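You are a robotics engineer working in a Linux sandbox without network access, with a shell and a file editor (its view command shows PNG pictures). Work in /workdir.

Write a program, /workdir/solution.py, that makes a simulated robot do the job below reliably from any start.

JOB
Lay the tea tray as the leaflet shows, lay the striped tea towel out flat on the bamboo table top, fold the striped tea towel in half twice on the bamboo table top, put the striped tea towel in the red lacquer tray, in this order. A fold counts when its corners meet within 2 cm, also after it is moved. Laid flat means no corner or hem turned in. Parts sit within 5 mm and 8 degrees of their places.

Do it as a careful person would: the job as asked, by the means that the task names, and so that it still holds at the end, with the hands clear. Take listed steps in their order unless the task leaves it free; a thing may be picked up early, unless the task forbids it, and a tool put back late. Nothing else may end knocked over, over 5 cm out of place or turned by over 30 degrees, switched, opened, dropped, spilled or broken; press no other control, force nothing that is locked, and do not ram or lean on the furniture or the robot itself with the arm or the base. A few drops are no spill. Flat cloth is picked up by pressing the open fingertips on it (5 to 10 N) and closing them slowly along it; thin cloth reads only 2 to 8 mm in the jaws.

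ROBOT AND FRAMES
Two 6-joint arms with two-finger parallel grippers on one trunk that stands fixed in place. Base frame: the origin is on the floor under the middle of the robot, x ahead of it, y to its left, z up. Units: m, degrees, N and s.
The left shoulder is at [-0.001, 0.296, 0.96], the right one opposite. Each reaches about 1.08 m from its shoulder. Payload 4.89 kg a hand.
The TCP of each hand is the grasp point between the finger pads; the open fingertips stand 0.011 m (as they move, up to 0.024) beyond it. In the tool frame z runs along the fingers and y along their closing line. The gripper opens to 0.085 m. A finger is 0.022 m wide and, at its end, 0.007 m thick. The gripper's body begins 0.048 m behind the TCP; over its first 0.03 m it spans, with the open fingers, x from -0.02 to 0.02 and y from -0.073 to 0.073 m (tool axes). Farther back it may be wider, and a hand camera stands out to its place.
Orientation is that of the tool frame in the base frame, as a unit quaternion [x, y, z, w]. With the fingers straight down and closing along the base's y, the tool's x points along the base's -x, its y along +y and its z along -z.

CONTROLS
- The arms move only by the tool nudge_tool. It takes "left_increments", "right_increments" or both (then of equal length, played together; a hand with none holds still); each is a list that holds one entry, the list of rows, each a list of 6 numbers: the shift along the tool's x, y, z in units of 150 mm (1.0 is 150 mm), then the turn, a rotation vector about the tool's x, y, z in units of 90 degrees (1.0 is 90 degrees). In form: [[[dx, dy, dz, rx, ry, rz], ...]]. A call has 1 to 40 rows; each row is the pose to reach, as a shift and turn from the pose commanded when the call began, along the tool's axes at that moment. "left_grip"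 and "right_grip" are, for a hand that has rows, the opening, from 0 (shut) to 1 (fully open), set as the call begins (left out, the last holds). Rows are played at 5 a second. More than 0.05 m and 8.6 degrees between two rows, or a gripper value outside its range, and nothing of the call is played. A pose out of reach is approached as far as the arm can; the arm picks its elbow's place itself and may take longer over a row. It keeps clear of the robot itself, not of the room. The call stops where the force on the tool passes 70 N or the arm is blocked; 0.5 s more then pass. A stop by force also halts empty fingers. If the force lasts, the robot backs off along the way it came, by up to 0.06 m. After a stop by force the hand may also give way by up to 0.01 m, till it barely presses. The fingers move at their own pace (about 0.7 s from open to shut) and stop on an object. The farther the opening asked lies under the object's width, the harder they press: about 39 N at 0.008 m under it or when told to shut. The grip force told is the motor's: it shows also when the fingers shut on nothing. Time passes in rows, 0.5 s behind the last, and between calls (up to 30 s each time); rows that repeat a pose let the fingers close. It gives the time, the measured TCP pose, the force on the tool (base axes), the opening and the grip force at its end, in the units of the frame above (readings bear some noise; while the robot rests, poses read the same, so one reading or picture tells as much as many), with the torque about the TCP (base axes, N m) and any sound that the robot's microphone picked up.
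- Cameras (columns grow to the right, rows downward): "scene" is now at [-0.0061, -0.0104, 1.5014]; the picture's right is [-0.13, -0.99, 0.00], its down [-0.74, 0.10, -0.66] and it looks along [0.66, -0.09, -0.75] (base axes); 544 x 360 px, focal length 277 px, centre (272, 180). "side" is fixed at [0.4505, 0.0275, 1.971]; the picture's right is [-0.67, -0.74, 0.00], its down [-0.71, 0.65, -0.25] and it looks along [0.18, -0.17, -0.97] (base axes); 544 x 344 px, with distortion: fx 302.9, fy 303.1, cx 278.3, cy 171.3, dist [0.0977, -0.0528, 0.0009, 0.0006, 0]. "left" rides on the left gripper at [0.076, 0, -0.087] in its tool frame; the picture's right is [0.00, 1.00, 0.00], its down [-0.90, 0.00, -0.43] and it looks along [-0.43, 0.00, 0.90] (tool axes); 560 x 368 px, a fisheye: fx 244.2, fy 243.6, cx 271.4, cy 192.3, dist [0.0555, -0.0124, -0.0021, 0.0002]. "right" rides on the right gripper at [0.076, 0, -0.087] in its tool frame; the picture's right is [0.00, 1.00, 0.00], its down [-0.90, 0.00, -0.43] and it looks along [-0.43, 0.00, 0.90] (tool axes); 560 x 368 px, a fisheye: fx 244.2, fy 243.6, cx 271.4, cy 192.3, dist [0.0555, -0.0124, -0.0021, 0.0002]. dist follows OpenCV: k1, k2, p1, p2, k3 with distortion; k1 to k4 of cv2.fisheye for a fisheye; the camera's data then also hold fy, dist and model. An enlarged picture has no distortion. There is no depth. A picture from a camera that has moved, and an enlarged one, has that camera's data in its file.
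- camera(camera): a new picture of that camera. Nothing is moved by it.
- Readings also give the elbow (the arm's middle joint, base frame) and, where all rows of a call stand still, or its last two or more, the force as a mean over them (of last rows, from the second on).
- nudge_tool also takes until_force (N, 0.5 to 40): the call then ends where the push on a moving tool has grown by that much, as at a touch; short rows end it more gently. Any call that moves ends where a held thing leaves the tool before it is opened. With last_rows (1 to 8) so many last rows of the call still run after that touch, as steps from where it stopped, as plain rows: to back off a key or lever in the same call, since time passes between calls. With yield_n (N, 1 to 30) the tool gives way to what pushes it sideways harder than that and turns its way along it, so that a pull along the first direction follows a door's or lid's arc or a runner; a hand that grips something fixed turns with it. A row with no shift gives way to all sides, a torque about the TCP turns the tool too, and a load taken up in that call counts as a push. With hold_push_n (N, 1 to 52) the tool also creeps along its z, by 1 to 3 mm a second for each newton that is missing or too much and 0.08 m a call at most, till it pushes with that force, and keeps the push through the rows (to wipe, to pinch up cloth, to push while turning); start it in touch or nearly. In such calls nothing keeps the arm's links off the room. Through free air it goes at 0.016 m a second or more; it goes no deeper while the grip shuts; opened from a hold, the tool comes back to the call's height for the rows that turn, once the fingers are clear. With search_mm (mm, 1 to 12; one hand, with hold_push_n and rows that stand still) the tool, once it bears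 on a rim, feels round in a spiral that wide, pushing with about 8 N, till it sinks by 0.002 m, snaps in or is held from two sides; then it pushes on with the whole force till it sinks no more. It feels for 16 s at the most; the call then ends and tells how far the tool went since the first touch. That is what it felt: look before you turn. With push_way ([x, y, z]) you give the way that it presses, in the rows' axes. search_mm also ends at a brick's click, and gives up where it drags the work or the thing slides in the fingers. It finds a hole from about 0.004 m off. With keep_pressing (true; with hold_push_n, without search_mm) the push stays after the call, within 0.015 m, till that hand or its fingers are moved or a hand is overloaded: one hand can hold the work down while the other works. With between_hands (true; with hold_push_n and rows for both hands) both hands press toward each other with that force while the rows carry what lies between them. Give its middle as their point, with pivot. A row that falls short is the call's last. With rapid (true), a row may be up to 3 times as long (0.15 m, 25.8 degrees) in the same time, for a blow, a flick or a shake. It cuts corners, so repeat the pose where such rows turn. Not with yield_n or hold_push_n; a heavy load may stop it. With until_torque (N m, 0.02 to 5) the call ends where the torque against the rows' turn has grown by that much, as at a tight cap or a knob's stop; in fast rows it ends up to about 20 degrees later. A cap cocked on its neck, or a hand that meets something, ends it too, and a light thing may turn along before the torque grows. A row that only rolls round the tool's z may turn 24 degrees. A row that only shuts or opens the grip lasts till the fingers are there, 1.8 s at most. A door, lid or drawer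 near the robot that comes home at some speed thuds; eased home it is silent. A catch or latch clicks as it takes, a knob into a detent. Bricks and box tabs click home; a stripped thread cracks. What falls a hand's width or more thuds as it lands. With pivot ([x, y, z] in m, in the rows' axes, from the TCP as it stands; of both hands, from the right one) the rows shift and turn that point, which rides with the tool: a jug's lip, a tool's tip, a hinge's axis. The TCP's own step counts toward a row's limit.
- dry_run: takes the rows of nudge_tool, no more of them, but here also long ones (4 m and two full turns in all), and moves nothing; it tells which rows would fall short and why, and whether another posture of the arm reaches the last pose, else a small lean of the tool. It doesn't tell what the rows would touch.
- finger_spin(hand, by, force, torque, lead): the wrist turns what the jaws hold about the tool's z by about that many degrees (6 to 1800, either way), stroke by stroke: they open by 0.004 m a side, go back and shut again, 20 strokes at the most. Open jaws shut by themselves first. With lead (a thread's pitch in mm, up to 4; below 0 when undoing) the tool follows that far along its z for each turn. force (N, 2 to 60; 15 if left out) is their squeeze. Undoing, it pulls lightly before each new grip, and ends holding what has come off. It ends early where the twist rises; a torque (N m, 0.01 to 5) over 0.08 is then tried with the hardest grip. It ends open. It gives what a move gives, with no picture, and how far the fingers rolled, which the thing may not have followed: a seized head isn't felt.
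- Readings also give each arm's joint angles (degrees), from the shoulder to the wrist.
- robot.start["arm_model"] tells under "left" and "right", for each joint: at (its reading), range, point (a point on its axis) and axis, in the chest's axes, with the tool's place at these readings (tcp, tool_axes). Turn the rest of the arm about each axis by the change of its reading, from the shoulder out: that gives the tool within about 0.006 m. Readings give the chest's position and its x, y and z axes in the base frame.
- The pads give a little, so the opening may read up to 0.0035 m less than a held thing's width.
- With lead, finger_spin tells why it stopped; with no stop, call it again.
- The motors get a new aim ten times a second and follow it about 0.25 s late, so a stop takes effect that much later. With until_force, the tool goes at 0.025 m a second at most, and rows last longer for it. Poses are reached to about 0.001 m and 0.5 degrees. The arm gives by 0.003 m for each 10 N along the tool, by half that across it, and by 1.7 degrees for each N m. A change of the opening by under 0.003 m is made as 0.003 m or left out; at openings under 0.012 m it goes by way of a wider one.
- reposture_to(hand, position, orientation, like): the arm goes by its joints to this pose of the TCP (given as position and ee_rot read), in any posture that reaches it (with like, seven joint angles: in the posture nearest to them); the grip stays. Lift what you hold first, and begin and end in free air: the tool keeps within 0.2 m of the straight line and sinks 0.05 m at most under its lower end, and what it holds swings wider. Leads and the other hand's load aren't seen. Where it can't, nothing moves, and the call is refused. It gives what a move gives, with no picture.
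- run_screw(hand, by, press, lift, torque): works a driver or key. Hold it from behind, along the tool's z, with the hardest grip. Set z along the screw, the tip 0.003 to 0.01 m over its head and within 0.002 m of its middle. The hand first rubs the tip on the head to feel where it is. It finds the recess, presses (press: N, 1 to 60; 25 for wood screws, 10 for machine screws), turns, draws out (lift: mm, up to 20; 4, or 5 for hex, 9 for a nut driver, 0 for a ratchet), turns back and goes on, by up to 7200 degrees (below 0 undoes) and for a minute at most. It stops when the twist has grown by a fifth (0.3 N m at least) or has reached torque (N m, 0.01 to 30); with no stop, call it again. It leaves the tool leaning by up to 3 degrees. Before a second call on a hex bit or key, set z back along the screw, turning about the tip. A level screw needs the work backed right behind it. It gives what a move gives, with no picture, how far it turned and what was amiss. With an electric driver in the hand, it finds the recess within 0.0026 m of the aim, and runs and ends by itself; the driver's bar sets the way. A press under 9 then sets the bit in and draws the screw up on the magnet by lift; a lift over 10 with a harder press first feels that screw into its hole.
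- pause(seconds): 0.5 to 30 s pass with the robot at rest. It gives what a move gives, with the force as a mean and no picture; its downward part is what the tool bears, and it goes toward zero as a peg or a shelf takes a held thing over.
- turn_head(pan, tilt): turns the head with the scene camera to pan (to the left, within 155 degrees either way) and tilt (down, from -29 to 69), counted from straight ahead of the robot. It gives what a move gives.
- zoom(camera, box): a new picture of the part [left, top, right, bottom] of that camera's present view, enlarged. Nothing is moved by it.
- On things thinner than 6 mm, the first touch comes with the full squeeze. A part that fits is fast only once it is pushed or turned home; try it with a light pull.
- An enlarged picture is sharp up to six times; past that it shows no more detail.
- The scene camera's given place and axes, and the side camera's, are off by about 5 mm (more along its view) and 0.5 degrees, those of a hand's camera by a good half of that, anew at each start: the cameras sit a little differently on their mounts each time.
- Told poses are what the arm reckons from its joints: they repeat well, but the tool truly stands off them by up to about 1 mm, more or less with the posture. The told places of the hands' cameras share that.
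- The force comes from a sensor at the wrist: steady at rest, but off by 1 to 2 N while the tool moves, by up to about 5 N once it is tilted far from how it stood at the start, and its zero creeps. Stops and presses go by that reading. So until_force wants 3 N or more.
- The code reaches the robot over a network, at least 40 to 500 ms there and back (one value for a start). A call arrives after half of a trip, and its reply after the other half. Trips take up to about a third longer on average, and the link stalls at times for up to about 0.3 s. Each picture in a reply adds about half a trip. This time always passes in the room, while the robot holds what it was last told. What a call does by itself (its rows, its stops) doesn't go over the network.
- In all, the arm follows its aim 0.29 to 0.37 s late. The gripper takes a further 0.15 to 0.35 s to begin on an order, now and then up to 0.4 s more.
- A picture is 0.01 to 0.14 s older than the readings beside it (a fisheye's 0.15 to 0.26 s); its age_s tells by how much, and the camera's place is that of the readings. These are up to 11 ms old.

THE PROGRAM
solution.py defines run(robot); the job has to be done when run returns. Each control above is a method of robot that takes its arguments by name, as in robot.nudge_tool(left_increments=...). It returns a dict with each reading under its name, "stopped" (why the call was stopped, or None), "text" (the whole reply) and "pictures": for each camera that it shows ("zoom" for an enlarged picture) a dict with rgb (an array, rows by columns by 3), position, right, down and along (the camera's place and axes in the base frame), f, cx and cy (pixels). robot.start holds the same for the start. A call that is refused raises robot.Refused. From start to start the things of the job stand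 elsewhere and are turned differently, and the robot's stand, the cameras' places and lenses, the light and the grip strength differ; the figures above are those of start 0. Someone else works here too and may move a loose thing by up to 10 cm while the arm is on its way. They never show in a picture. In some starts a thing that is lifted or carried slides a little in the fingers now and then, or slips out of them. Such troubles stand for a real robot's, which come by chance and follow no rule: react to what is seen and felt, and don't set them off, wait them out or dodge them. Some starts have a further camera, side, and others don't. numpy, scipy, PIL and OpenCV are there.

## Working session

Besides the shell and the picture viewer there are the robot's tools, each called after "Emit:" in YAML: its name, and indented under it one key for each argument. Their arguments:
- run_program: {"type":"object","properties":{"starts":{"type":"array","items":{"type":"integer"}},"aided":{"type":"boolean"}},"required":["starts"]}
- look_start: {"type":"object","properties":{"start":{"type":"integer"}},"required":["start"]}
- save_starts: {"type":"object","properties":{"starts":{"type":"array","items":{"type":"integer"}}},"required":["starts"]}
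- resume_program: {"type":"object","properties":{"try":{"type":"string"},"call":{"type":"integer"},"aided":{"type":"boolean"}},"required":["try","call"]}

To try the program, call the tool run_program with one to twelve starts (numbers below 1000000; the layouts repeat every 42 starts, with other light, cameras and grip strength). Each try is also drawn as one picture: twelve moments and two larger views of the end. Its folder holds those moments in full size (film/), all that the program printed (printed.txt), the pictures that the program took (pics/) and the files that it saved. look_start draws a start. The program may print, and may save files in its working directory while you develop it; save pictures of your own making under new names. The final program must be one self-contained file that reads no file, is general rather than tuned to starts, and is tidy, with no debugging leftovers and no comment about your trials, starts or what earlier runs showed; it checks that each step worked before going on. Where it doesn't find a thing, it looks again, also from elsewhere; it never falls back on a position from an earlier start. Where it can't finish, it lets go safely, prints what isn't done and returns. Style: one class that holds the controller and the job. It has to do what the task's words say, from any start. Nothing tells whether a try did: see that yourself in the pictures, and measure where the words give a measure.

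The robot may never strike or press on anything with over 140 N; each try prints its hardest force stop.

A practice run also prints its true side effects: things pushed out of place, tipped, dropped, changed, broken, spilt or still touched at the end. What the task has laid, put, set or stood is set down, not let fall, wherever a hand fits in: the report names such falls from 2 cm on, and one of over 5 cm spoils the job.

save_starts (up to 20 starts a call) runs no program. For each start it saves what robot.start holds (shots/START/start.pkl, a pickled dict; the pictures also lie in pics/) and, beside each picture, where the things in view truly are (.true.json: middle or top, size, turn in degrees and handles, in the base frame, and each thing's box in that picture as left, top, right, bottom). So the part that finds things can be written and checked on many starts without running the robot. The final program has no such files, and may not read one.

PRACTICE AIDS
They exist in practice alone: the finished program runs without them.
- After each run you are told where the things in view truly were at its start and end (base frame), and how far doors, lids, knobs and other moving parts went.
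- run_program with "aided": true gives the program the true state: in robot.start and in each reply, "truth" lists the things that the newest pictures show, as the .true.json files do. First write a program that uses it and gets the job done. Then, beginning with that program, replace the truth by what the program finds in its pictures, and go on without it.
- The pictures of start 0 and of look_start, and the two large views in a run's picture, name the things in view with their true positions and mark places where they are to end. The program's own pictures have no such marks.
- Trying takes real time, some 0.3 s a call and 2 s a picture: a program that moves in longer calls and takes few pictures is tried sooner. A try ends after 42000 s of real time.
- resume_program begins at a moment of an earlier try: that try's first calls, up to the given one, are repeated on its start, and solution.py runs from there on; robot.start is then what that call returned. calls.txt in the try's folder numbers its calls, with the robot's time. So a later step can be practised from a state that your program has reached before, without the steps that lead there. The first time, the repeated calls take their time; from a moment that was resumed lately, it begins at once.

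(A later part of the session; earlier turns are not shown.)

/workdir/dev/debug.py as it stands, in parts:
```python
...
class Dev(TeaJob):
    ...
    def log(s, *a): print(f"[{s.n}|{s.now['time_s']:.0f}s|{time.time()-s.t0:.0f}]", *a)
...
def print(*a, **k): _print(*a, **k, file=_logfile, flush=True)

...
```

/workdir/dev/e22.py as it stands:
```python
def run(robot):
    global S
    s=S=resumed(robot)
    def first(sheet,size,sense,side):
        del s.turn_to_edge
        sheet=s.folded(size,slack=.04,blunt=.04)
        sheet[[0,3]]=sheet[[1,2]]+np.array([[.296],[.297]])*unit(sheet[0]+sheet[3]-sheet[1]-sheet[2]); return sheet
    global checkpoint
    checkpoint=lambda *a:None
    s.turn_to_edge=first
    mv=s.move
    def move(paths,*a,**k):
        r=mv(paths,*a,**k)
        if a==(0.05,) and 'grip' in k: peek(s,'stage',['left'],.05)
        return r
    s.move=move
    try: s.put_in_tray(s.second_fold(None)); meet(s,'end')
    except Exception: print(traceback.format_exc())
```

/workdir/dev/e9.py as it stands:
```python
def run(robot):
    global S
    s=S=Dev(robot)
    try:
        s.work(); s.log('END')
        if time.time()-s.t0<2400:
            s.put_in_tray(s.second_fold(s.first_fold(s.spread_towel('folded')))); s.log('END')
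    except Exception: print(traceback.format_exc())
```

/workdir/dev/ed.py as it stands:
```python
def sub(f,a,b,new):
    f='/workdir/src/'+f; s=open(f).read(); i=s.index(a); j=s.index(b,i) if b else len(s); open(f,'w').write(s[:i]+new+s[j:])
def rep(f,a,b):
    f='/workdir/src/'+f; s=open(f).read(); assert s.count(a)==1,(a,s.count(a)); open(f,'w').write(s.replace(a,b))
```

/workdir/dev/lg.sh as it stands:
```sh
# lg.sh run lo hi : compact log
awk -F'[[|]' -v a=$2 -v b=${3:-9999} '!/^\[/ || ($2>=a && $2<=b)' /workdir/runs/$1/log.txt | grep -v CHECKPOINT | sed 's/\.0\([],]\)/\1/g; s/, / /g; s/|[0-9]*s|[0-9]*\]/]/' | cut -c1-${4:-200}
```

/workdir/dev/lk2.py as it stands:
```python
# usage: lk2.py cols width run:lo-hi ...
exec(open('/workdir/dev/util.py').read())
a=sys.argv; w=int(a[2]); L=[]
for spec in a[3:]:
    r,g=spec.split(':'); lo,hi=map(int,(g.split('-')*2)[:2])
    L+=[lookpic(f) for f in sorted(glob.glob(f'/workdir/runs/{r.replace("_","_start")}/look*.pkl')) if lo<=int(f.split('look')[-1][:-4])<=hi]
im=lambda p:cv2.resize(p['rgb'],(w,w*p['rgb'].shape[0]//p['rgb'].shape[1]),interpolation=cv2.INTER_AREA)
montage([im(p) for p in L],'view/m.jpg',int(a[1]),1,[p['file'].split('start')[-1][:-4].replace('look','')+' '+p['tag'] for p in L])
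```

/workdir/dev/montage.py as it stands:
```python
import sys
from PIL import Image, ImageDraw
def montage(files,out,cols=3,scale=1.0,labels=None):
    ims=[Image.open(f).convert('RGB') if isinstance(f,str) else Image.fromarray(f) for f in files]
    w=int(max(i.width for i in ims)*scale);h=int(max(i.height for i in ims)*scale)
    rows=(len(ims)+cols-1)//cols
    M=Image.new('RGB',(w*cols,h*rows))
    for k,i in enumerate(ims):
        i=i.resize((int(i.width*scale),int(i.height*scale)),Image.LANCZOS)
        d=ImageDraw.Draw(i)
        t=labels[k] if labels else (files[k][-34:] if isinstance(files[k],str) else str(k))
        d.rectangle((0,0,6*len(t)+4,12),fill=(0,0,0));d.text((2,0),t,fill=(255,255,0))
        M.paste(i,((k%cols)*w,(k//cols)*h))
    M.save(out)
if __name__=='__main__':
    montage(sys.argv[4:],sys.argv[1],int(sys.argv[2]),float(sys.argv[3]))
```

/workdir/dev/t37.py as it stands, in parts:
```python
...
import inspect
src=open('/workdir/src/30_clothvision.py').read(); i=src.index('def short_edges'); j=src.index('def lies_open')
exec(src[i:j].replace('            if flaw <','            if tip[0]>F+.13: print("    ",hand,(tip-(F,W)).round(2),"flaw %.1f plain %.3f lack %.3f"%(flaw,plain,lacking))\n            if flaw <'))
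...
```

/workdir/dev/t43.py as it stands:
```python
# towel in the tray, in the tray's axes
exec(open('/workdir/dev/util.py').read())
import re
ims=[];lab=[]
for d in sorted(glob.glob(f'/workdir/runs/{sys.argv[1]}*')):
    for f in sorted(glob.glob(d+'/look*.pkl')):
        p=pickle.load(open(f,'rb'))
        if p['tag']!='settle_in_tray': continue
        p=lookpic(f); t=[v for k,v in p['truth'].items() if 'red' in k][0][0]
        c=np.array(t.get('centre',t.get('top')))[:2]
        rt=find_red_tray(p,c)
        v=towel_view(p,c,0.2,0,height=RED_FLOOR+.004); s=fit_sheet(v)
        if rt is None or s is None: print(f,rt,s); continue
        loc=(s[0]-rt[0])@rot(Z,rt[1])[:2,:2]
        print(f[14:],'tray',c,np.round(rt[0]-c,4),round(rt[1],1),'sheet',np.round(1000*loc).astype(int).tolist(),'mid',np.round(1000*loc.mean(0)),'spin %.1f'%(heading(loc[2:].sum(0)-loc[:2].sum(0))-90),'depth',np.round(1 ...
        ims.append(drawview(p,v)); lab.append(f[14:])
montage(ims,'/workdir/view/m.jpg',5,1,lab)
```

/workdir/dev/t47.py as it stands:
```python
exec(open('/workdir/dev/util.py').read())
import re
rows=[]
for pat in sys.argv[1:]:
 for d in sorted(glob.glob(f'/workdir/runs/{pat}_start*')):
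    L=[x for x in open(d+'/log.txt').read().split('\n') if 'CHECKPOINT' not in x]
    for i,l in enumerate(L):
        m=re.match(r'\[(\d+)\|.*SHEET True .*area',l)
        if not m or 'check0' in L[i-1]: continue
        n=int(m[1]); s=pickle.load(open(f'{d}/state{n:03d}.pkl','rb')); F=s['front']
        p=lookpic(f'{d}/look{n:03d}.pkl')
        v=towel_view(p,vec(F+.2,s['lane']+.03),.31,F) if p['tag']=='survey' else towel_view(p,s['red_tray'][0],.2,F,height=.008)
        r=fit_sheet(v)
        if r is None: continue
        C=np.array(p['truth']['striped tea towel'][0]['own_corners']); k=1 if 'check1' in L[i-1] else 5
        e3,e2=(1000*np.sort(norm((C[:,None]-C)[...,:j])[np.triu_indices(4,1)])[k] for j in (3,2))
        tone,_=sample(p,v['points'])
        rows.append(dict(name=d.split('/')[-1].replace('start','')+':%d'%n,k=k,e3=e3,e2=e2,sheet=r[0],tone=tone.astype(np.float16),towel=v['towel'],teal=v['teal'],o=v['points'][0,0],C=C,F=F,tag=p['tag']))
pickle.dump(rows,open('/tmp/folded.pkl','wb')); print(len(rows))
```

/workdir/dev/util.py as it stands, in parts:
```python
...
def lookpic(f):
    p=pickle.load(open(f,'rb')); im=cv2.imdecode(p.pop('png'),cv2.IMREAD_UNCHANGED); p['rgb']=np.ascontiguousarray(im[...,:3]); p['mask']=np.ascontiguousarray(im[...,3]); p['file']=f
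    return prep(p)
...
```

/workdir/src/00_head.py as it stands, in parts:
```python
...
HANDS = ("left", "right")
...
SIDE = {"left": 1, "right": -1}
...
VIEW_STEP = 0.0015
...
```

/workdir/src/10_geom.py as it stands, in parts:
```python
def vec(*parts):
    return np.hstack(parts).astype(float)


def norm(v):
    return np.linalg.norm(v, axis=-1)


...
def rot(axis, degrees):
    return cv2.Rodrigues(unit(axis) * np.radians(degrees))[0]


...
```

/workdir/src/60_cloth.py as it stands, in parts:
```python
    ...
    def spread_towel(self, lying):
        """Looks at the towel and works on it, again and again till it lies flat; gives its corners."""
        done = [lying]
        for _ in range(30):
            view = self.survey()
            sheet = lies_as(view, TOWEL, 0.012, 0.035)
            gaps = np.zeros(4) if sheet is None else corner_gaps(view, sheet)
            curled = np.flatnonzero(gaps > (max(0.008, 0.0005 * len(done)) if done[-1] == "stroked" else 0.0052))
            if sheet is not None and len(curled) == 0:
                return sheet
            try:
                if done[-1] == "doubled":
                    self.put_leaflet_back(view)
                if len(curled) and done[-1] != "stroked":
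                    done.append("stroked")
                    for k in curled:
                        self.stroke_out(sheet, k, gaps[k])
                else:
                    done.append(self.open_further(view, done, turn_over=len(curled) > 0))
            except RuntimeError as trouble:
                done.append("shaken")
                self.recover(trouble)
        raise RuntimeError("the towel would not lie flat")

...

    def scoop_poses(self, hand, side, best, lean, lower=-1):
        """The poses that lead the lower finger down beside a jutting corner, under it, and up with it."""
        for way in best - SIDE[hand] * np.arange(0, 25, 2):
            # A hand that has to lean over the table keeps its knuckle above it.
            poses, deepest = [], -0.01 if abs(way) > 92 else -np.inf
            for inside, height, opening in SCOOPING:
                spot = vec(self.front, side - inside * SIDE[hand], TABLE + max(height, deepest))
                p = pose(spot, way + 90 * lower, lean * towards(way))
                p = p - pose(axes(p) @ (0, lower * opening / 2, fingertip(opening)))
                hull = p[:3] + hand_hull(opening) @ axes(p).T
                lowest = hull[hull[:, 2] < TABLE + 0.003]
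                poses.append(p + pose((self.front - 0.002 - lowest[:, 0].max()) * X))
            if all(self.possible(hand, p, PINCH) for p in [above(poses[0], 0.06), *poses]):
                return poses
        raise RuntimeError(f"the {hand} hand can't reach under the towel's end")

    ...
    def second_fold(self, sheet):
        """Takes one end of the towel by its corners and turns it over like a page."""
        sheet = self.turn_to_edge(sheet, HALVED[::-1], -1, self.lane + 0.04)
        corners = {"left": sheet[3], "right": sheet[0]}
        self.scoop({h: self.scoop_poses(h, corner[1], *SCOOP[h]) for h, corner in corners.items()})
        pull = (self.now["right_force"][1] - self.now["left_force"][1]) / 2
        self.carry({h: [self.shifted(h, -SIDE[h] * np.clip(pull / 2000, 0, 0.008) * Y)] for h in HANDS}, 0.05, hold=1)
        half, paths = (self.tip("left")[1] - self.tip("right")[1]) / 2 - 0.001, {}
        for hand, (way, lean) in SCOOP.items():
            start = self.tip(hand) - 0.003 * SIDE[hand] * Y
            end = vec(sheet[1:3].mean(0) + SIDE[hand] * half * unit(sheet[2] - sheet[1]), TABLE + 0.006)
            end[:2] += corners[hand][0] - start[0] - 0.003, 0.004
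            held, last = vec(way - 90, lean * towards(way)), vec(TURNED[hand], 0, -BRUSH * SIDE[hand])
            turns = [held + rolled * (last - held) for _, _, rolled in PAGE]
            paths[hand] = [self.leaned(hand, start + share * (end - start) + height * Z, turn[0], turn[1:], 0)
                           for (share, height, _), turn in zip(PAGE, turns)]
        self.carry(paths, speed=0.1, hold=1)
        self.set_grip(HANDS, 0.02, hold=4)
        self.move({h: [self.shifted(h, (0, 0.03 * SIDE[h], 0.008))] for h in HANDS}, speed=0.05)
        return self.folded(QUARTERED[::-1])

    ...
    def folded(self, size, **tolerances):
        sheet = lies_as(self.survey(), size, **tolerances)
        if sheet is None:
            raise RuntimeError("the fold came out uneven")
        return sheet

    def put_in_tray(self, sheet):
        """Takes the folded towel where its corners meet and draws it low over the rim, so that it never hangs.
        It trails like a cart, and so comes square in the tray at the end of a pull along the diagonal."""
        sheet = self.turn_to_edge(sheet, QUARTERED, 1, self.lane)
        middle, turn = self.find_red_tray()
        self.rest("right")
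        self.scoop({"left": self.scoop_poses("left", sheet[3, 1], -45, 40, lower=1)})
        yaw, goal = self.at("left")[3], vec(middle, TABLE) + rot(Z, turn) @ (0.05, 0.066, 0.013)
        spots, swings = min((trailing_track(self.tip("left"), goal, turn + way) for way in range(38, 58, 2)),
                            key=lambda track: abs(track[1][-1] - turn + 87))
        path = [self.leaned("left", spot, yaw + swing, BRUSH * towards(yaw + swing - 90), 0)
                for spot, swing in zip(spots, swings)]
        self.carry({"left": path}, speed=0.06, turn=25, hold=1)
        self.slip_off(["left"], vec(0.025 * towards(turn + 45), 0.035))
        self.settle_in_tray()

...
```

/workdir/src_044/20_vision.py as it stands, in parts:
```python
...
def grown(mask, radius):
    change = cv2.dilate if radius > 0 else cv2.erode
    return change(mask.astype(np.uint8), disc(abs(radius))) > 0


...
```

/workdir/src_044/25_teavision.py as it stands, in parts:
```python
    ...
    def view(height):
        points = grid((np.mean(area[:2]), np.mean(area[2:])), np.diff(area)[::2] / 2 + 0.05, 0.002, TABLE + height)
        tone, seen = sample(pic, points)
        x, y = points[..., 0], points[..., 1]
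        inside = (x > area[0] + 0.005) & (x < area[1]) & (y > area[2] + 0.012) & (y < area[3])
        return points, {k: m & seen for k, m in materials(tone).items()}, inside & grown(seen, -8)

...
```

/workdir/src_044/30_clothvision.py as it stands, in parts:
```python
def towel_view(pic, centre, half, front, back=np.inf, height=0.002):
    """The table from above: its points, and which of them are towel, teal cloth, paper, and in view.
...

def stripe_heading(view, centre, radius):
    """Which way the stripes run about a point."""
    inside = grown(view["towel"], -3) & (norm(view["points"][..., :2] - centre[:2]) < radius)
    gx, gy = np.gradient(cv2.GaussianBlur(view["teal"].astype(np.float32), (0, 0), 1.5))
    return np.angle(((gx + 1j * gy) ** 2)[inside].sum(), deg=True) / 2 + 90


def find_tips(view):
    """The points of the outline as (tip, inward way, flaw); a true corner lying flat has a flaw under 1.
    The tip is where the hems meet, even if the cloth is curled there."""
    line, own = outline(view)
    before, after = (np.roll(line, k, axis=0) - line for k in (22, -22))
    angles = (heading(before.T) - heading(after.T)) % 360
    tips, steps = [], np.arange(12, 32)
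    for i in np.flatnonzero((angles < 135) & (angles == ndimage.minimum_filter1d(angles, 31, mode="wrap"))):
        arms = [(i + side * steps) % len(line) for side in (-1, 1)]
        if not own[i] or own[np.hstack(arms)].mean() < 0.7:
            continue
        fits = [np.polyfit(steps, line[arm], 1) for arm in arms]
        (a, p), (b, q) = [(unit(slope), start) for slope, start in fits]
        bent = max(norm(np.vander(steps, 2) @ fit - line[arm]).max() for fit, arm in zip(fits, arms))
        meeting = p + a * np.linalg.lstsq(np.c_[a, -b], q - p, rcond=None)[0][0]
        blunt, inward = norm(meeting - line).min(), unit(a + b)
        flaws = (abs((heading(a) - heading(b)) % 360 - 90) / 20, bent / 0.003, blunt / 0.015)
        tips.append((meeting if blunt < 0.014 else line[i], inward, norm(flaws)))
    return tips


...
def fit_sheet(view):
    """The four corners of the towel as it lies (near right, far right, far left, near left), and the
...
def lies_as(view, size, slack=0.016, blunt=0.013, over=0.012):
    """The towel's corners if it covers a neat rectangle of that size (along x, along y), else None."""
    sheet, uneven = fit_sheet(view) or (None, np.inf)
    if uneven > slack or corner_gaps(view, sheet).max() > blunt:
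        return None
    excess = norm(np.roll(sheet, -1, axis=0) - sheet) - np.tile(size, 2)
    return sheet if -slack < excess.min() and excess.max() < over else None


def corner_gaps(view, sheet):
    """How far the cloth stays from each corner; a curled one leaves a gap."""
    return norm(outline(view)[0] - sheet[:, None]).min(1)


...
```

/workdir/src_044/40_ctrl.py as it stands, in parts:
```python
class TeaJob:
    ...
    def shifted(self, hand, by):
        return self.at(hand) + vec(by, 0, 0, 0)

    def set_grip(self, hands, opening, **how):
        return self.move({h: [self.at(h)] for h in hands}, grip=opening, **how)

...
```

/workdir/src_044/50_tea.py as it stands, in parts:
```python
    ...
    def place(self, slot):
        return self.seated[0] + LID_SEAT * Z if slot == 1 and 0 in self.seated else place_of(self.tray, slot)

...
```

```bash
cd /workdir; sh dev/lg.sh 047_start14 0 999 130 | grep -v CHECK; python3 dev/lk2.py 4 380 047_14:280-295
```

```text
[280] TOWEL check1 [[-15 577 5] [-7 577 -10] [284 573 1] [279 572 5]] 0.51 0.748 [0.0853 0.0853]
[280] SHEET True ([292 177 298 178] 0.0159 [1 2 3 11]) area 0.997
[283] TOWEL stage [[-15 577 5] [-7 577 -10] [284 573 1] [279 572 5]] 0.51 0.748 [0.0664 0.0664]
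[283]    tips [[-6 562 -12] [-17 422 -9]] [[0.8 0.5 0.9] [-0.8 -1.2 0.3]]
[285] TOWEL stage [[-15 577 5] [-7 576 -10] [284 573 1] [279 572 5]] 0.51 0.748 [0.0664 0.0664]
[285]    tips [[-7 532 -11] [-17 450 -10]] [[1 0.4 0.4] [-1 -1.3 0.4]]
[287] TOWEL stage [[-14 573 19] [-9 575 15] [284 573 1] [279 572 5]] 0.51 0.759 [0.0664 0.0664]
[287]    tips [[-6 534 15] [-12 450 18]] [[0.9 0.1 0.1] [-0.6 -0.9 0]]
[289] TOWEL stage [[-13 574 18] [-8 574 14] [284 573 1] [279 572 5]] 0.51 0.758 [0.0464 0.0464]
[289]    tips [[-8 542 10] [-12 441 12]] [[1 -0.1 0.6] [-0.3 -0.7 0.5]]
[291] TOWEL stage [[-13 574 20] [-8 574 16] [284 573 1] [279 572 5]] 0.51 0.76 [0.0284 0.0284]
[291]    tips [[-10 550 8] [-13 434 8]] [[0.6 0.2 0.5] [-0.8 -0.5 0.3]]
[293] TOWEL stage [[-13 573 20] [-8 574 15] [284 573 1] [279 572 5]] 0.51 0.76 [0.0132 0.0132]
[293]    tips [[-12 557 6] [-12 427 5]] [[1 0.3 0.6] [-0.7 -0.6 0.3]]
[295] TOWEL stage [[-12 574 22] [-6 573 19] [281 573 1] [276 573 5]] 0.5 0.762 [0.0024 0.002]
[295]    tips [[-11 560 6] [-13 423 6]] [[-0.4 -0.8 4.1] [-0.7 -1 -0.1]]
[297] TOWEL faces [[-12 574 22] [-6 573 19] [281 573 1] [276 573 5]] 0.5 0.762 [0.0024 0.002]
[297]    tips [[-11 560 6] [-13 423 6]] [[-0.4 -0.8 4.1] [-0.7 -1 -0.1]]
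[299] TOWEL carry [[-12 574 22] [-6 573 19] [281 573 1] [276 573 5]] 0.5 0.762 [0.0024 0.002]
[301] TOWEL carry [[270 572 26] [270 570 24] [281 574 1] [277 574 3]] 0.26 0.766 [0.0024 0.002]
[306] TOWEL check2 [[279 600 2] [271 596 15] [280 591 1] [276 592 2]] 0.26 0.763 [0.0204 0.0853]
[306] SHEET True ([146 187 149 180] 0.0032 [1 10 4 2]) area 1.037
[316] TOWEL check2 [[71 511 2] [76 501 14] [81 512 1] [80 507 2]] 0.26 0.763 [0.0853 0.0853]
[316] SHEET True ([178 146 187 153] 0.0022 [2 1 8 5]) area 1.047
[326] TOWEL check2 [[-19 524 -1] [-18 513 12] [-10 522 -2] [-12 519 0]] 0.26 0.763 [0.0853 0.0853]
[326] SHEET True ([181 146 187 153] 0.002 [5 1 9 8]) area 1.050
[328] find_red_tray [] -> [[0.7575 0.1121] -3.0941]
[332] TOWEL stage [[-20 524 -2] [-19 512 11] [-10 522 -2] [-12 519 0]] 0.26 0.763 [0.0664 0.0853]
[332]    tips [[8 510 -12] [51 190 259]] [[1.6 0.5 1.4] [-0.5 0.1 0.4]]
[334] TOWEL stage [[-20 524 -2] [-19 512 11] [-10 522 -2] [-12 519 0]] 0.26 0.763 [0.0664 0.0853]
[334]    tips [[8 482 -11] [51 190 259]] [[1.8 1.3 0.7] [-0.5 -0.1 0.5]]
[336] TOWEL stage [[-18 522 22] [-16 511 22] [-9 521 12] [-10 517 13]] 0.26 0.763 [0.0664 0.0853]
[336]    tips [[8 482 15] [51 190 259]] [[1.9 0.4 0.5] [-0.5 0 0.5]]
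[338] TOWEL stage [[-18 521 22] [-16 511 22] [-8 519 12] [-10 517 14]] 0.26 0.763 [0.0464 0.0853]
[338]    tips [[3 489 11] [51 190 259]] [[2 0.2 1.2] [-0.4 0.1 0.6]]
[340] TOWEL stage [[-17 522 22] [-16 511 22] [-8 519 12] [-10 517 14]] 0.26 0.763 [0.0284 0.0853]
[340]    tips [[-2 495 6] [51 190 259]] [[2.3 0.5 0.9] [-0.3 0 0.6]]
[342] TOWEL stage [[-17 521 25] [-16 511 24] [-7 519 14] [-9 516 16]] 0.26 0.765 [0.0132 0.0853]
[342]    tips [[-7 500 6] [51 190 259]] [[2 0.3 0.8] [-0.6 0.1 0.6]]
[344] TOWEL stage [[-11 520 27] [-14 514 26] [-3 520 16] [-5 518 17]] 0.26 0.767 [0.0052 0.0853]
[344]    tips [[-5 503 6] [51 190 259]] [[0.7 -0.5 3.6] [-0.5 0 0.6]]
[345] TOWEL faces [[-11 520 27] [-14 514 26] [-3 520 16] [-5 518 17]] 0.26 0.767 [0.0052 0.0853]
[345]    tips [[-5 503 6] [51 190 259]] [[0.7 -0.5 3.6] [-0.5 0 0.6]]
[348] TOWEL carry [[345 820 40] [338 823 38] [346 812 29] [343 814 30]] 0.26 0.78 [0.0048 0.0853]
[349] TOWEL laid [[345 820 40] [338 823 38] [346 811 29] [343 814 30]] 0.26 0.78 [0.0048 0.0853]
[349]    tips [[329 814 17] [51 190 259]] [[0 -0.8 -0.7] [-0.4 -0.4 0.6]]
[354] TOWEL check2 [[354 831 5] [344 831 19] [353 821 5] [350 823 6]] 0.26 0.766 [0.022 0.0853]
[354] SHEET False ([147 189 150 182] 0.0019 [2 13 7 2]) area 1.053
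Traceback (most recent call last):
  File "solution.py" line 1853 in run
    try: s.put_in_tray(s.second_fold(None)); meet(s,'end')
         ~~~~~~~~~~~~~^^^^^^^^^^^^^^^^^^^^^
  File "solution.py" line 1779 in g
    r = f(s *a **k); s.tag = old
  File "solution.py" line 1666 in put_in_tray
    self.settle_in_tray()
    ~~~~~~~~~~~~~~~~~~~^^
  File "solution.py" line 1779 in g
    r = f(s *a **k); s.tag = old
  File "solution.py" line 1682 in settle_in_tray
    raise RuntimeError("the towel came to lie untidily in the tray")
RuntimeError: the towel came to lie untidily in the tray
```

```bash
cd /workdir; python3 dev/t43.py 047; cat > dev/p_tmp.py <<'EOF'
from ed import *
C='60_cloth.py'
sub(C,'        pull = (self.now["right_force"]','        half, paths =','')
rep(C,"- start[0] - 0.003, 0.004","- start[0] - 0.002, -0.002")
rep(C,"        self.set_grip(HANDS, 0.02, hold=4)\n        self.move({h: [self.shifted(h, (0, 0.03 * SIDE[h], 0.008))]","        self.move({h: [self.shifted(h, 0.005 * Z)] for h in HANDS}, speed=0.02, grip=0.02, hold=4)\n        self.move({h: [self.shifted(h, (0, 0.034 * SIDE[h], 0.006))]")
rep(C,"for way in best - SIDE[hand] * np.arange(0, 25, 2):","for lean, way in [(leaning - less, best - SIDE[hand] * off) for less in (0, 5) for off in range(0, 19, 2)]:")
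rep(C,"def scoop_poses(self, hand, side, best, lean, lower=-1):","def scoop_poses(self, hand, side, best, leaning, lower=-1):")
EOF
cd dev && python3 p_tmp.py && timeout 500 python3 t32.py | cut -c1-120; cd ..; sed -i 's/^    s.move=move//' dev/e22.py; sh dev/mk.sh dev/e22.py; python3 dev/blob.py 14 runs/044_start14/state277.pkl
```

```text
047_start14/look354.pkl tray [0.759 0.112] [-0.0014  0.    ] -3.2 sheet [[-70, -95], [78, -102], [78, 87], [-72, 87]] mid [ 3. -6.] spin 0.4 depth [13.  6. 20. 20.]
((0.335, -0.585, (0.15, 0.765), 0), None, set(), {('room', 'right', 'second_fold', 'scoop'): (0.004), ('room', 'left', '
((0.535, -0.69, (0.3, 0.76), -19), None, set(), {('room', 'right', 'second_fold', 'scoop'): (0.002), ('room', 'left', 's
((0.335, -0.69, (0.23, 0.76), -24), None, set(), {('room', 'right', 'second_fold', 'scoop'): (0.004), ('room', 'left', '
((0.535, -0.585, (0.15, 0.79), -5), None, set(), {('room', 'right', 'second_fold', 'scoop'): (0.002), ('room', 'left', '
((0.38, -0.585, (0.31, 0.8), 18), None, set(), {('room', 'right', 'second_fold', 'scoop'): (0.002), ('room', 'left', 'se
((0.38, -0.64, (0.14, 0.75), 2), None, set(), {('room', 'right', 'second_fold', 'scoop'): (0.002), ('room', 'left', 'sec
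((0.485, -0.64, (0.3, 0.76), -3), None, set(), {('room', 'right', 'second_fold', 'scoop'): (0.002), ('room', 'left', 'se
((0.535, -0.635, (0.3, 0.8), 18), None, set(), {('room', 'right', 'second_fold', 'scoop'): (0.002), ('room', 'left', 'se
```

Emit:
resume_program:
  try: "044_start14"
  call: 277
  aided: true

```text
start 14: the program ran to its end; ended at 805 s after 61 calls; force stops 0; side effects: none; picture: runs/048_start14/film.png
truly, at the start (base frame, m): clay teapot middle [0.64, -0.559, 0.767], turned -88.0 degrees; teapot lid middle [0.525, -0.536, 0.754], turned -85.0 degrees; small tea cup middle [0.596, -0.406, 0.756], turned -86.0 degrees; small tea cup middle [0.602, -0.247, 0.756], turned 7.0 degrees; small tea cup middle [0.749, -0.318, 0.756], turned -84.0 degrees; striped tea towel middle [0.713, -0.175, 0.761], its own corners [[0.707, -0.059, 0.741], [0.666, -0.169, 0.742], [0.731, -0.289, 0.741], [0.844, -0.13, 0.759]], 26% lying open; bamboo table top top [0.834, -0.17, 0.74], turned -90.0 degrees; towel tray top [0.759, 0.112, 0.744], turned -93.0 degrees; red lacquer tray middle [0.759, 0.112, 0.749], turned -93.0 degrees; tea tray middle [0.784, -0.485, 0.751], turned -90.0 degrees
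truly, at the end (base frame, m): clay teapot middle [0.785, -0.546, 0.785], turned -90.0 degrees; teapot lid middle [0.784, -0.547, 0.82], turned -85.0 degrees; small tea cup middle [0.749, -0.467, 0.774], turned -86.0 degrees; small tea cup middle [0.751, -0.404, 0.774], turned 8.0 degrees; small tea cup middle [0.811, -0.439, 0.774], turned -85.0 degrees; striped tea towel middle [0.755, 0.109, 0.748], its own corners [[0.837, 0.186, 0.745], [0.822, 0.188, 0.762], [0.822, 0.191, 0.745], [0.819, 0.193, 0.749]], 26% lying open; bamboo table top top [0.834, -0.17, 0.74], turned -90.0 degrees; towel tray top [0.759, 0.112, 0.744], turned -93.0 degrees; red lacquer tray middle [0.759, 0.112, 0.749], turned -93.0 degrees
```

```bash
cd /workdir; sh dev/lg.sh 048_start14 0 999 130 | grep -v CHECK; python3 dev/t43.py 048
```

```text
[280] TOWEL check1 [[-15 577 5] [-7 577 -10] [284 573 1] [279 572 5]] 0.51 0.748 [0.0853 0.0853]
[280] SHEET True ([292 176 297 179] 0.0163 [2 1 2 11]) area 0.998
[290] TOWEL faces [[-12 574 24] [-7 574 21] [283 572 1] [279 572 5]] 0.51 0.764 [0.0024 0.0024]
[290]    tips [[-11 560 7] [-13 423 4]] [[1.2 -1.8 4.4] [-0.7 0.1 0.2]]
[292] TOWEL carry [[269 566 27] [268 563 25] [280 571 1] [277 570 3]] 0.25 0.767 [0.0024 0.0024]
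[297] TOWEL check2 [[284 569 8] [281 564 20] [280 575 1] [277 575 3]] 0.25 0.765 [0.0204 0.0853]
[297] SHEET True ([149 178 142 181] 0.0019 [2 4 3 2]) area 1.006
[307] TOWEL check2 [[81 520 8] [86 515 20] [75 508 1] [76 504 3]] 0.26 0.762 [0.0853 0.0853]
[307] SHEET True ([179 150 179 151] 0.0016 [2 2 3 6]) area 1.035
[317] TOWEL check2 [[-15 525 4] [-11 520 16] [-18 512 -9] [-20 509 -1]] 0.26 0.759 [0.0853 0.0853]
[317] SHEET True ([180 151 173 152] 0.0019 [2 3 4 7]) area 1.026
[319] find_red_tray [] -> [[0.758 0.1128] -3.3019]
[329] TOWEL faces [[-5 529 22] [-14 514 21] [-15 510 14] [-17 508 15]] 0.25 0.762 [0.0048 0.0853]
[329]    tips [[-6 508 6] [50 190 262]] [[1.5 -0.3 3.5] [-0.4 -0.4 0.8]]
[332] TOWEL carry [[351 812 36] [334 823 34] [332 822 27] [330 824 28]] 0.26 0.776 [0.0036 0.0853]
[333] TOWEL laid [[351 812 36] [334 823 34] [332 822 27] [330 824 28]] 0.26 0.776 [0.0036 0.0853]
[333]    tips [[329 814 18] [50 190 262]] [[-0.9 -1.9 1.4] [-0.7 -0.6 0.7]]
[338] TOWEL check2 [[354 825 5] [339 827 22] [339 830 5] [336 832 9]] 0.26 0.763 [0.0216 0.0853]
[338] SHEET True ([149 177 154 180] 0.0018 [2 4 8 1]) area 1.039
[338] settle_in_tray [] -> None
[338] put_in_tray [[[0.617900013923645 -0.23759999871253967] [0.7670999765396118 -0.24289999902248383] [0.7656999826431274 -0.0650
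[338] MEET end [23 16 20 17 14 5]
048_start14/look338.pkl tray [0.759 0.112] [-0.0014 -0.0003] -3.0 sheet [[-75, -93], [74, -93], [76, 84], [-79, 86]] mid [-1. -4.] spin 0.3 depth [14. 14. 24. 21.]
```

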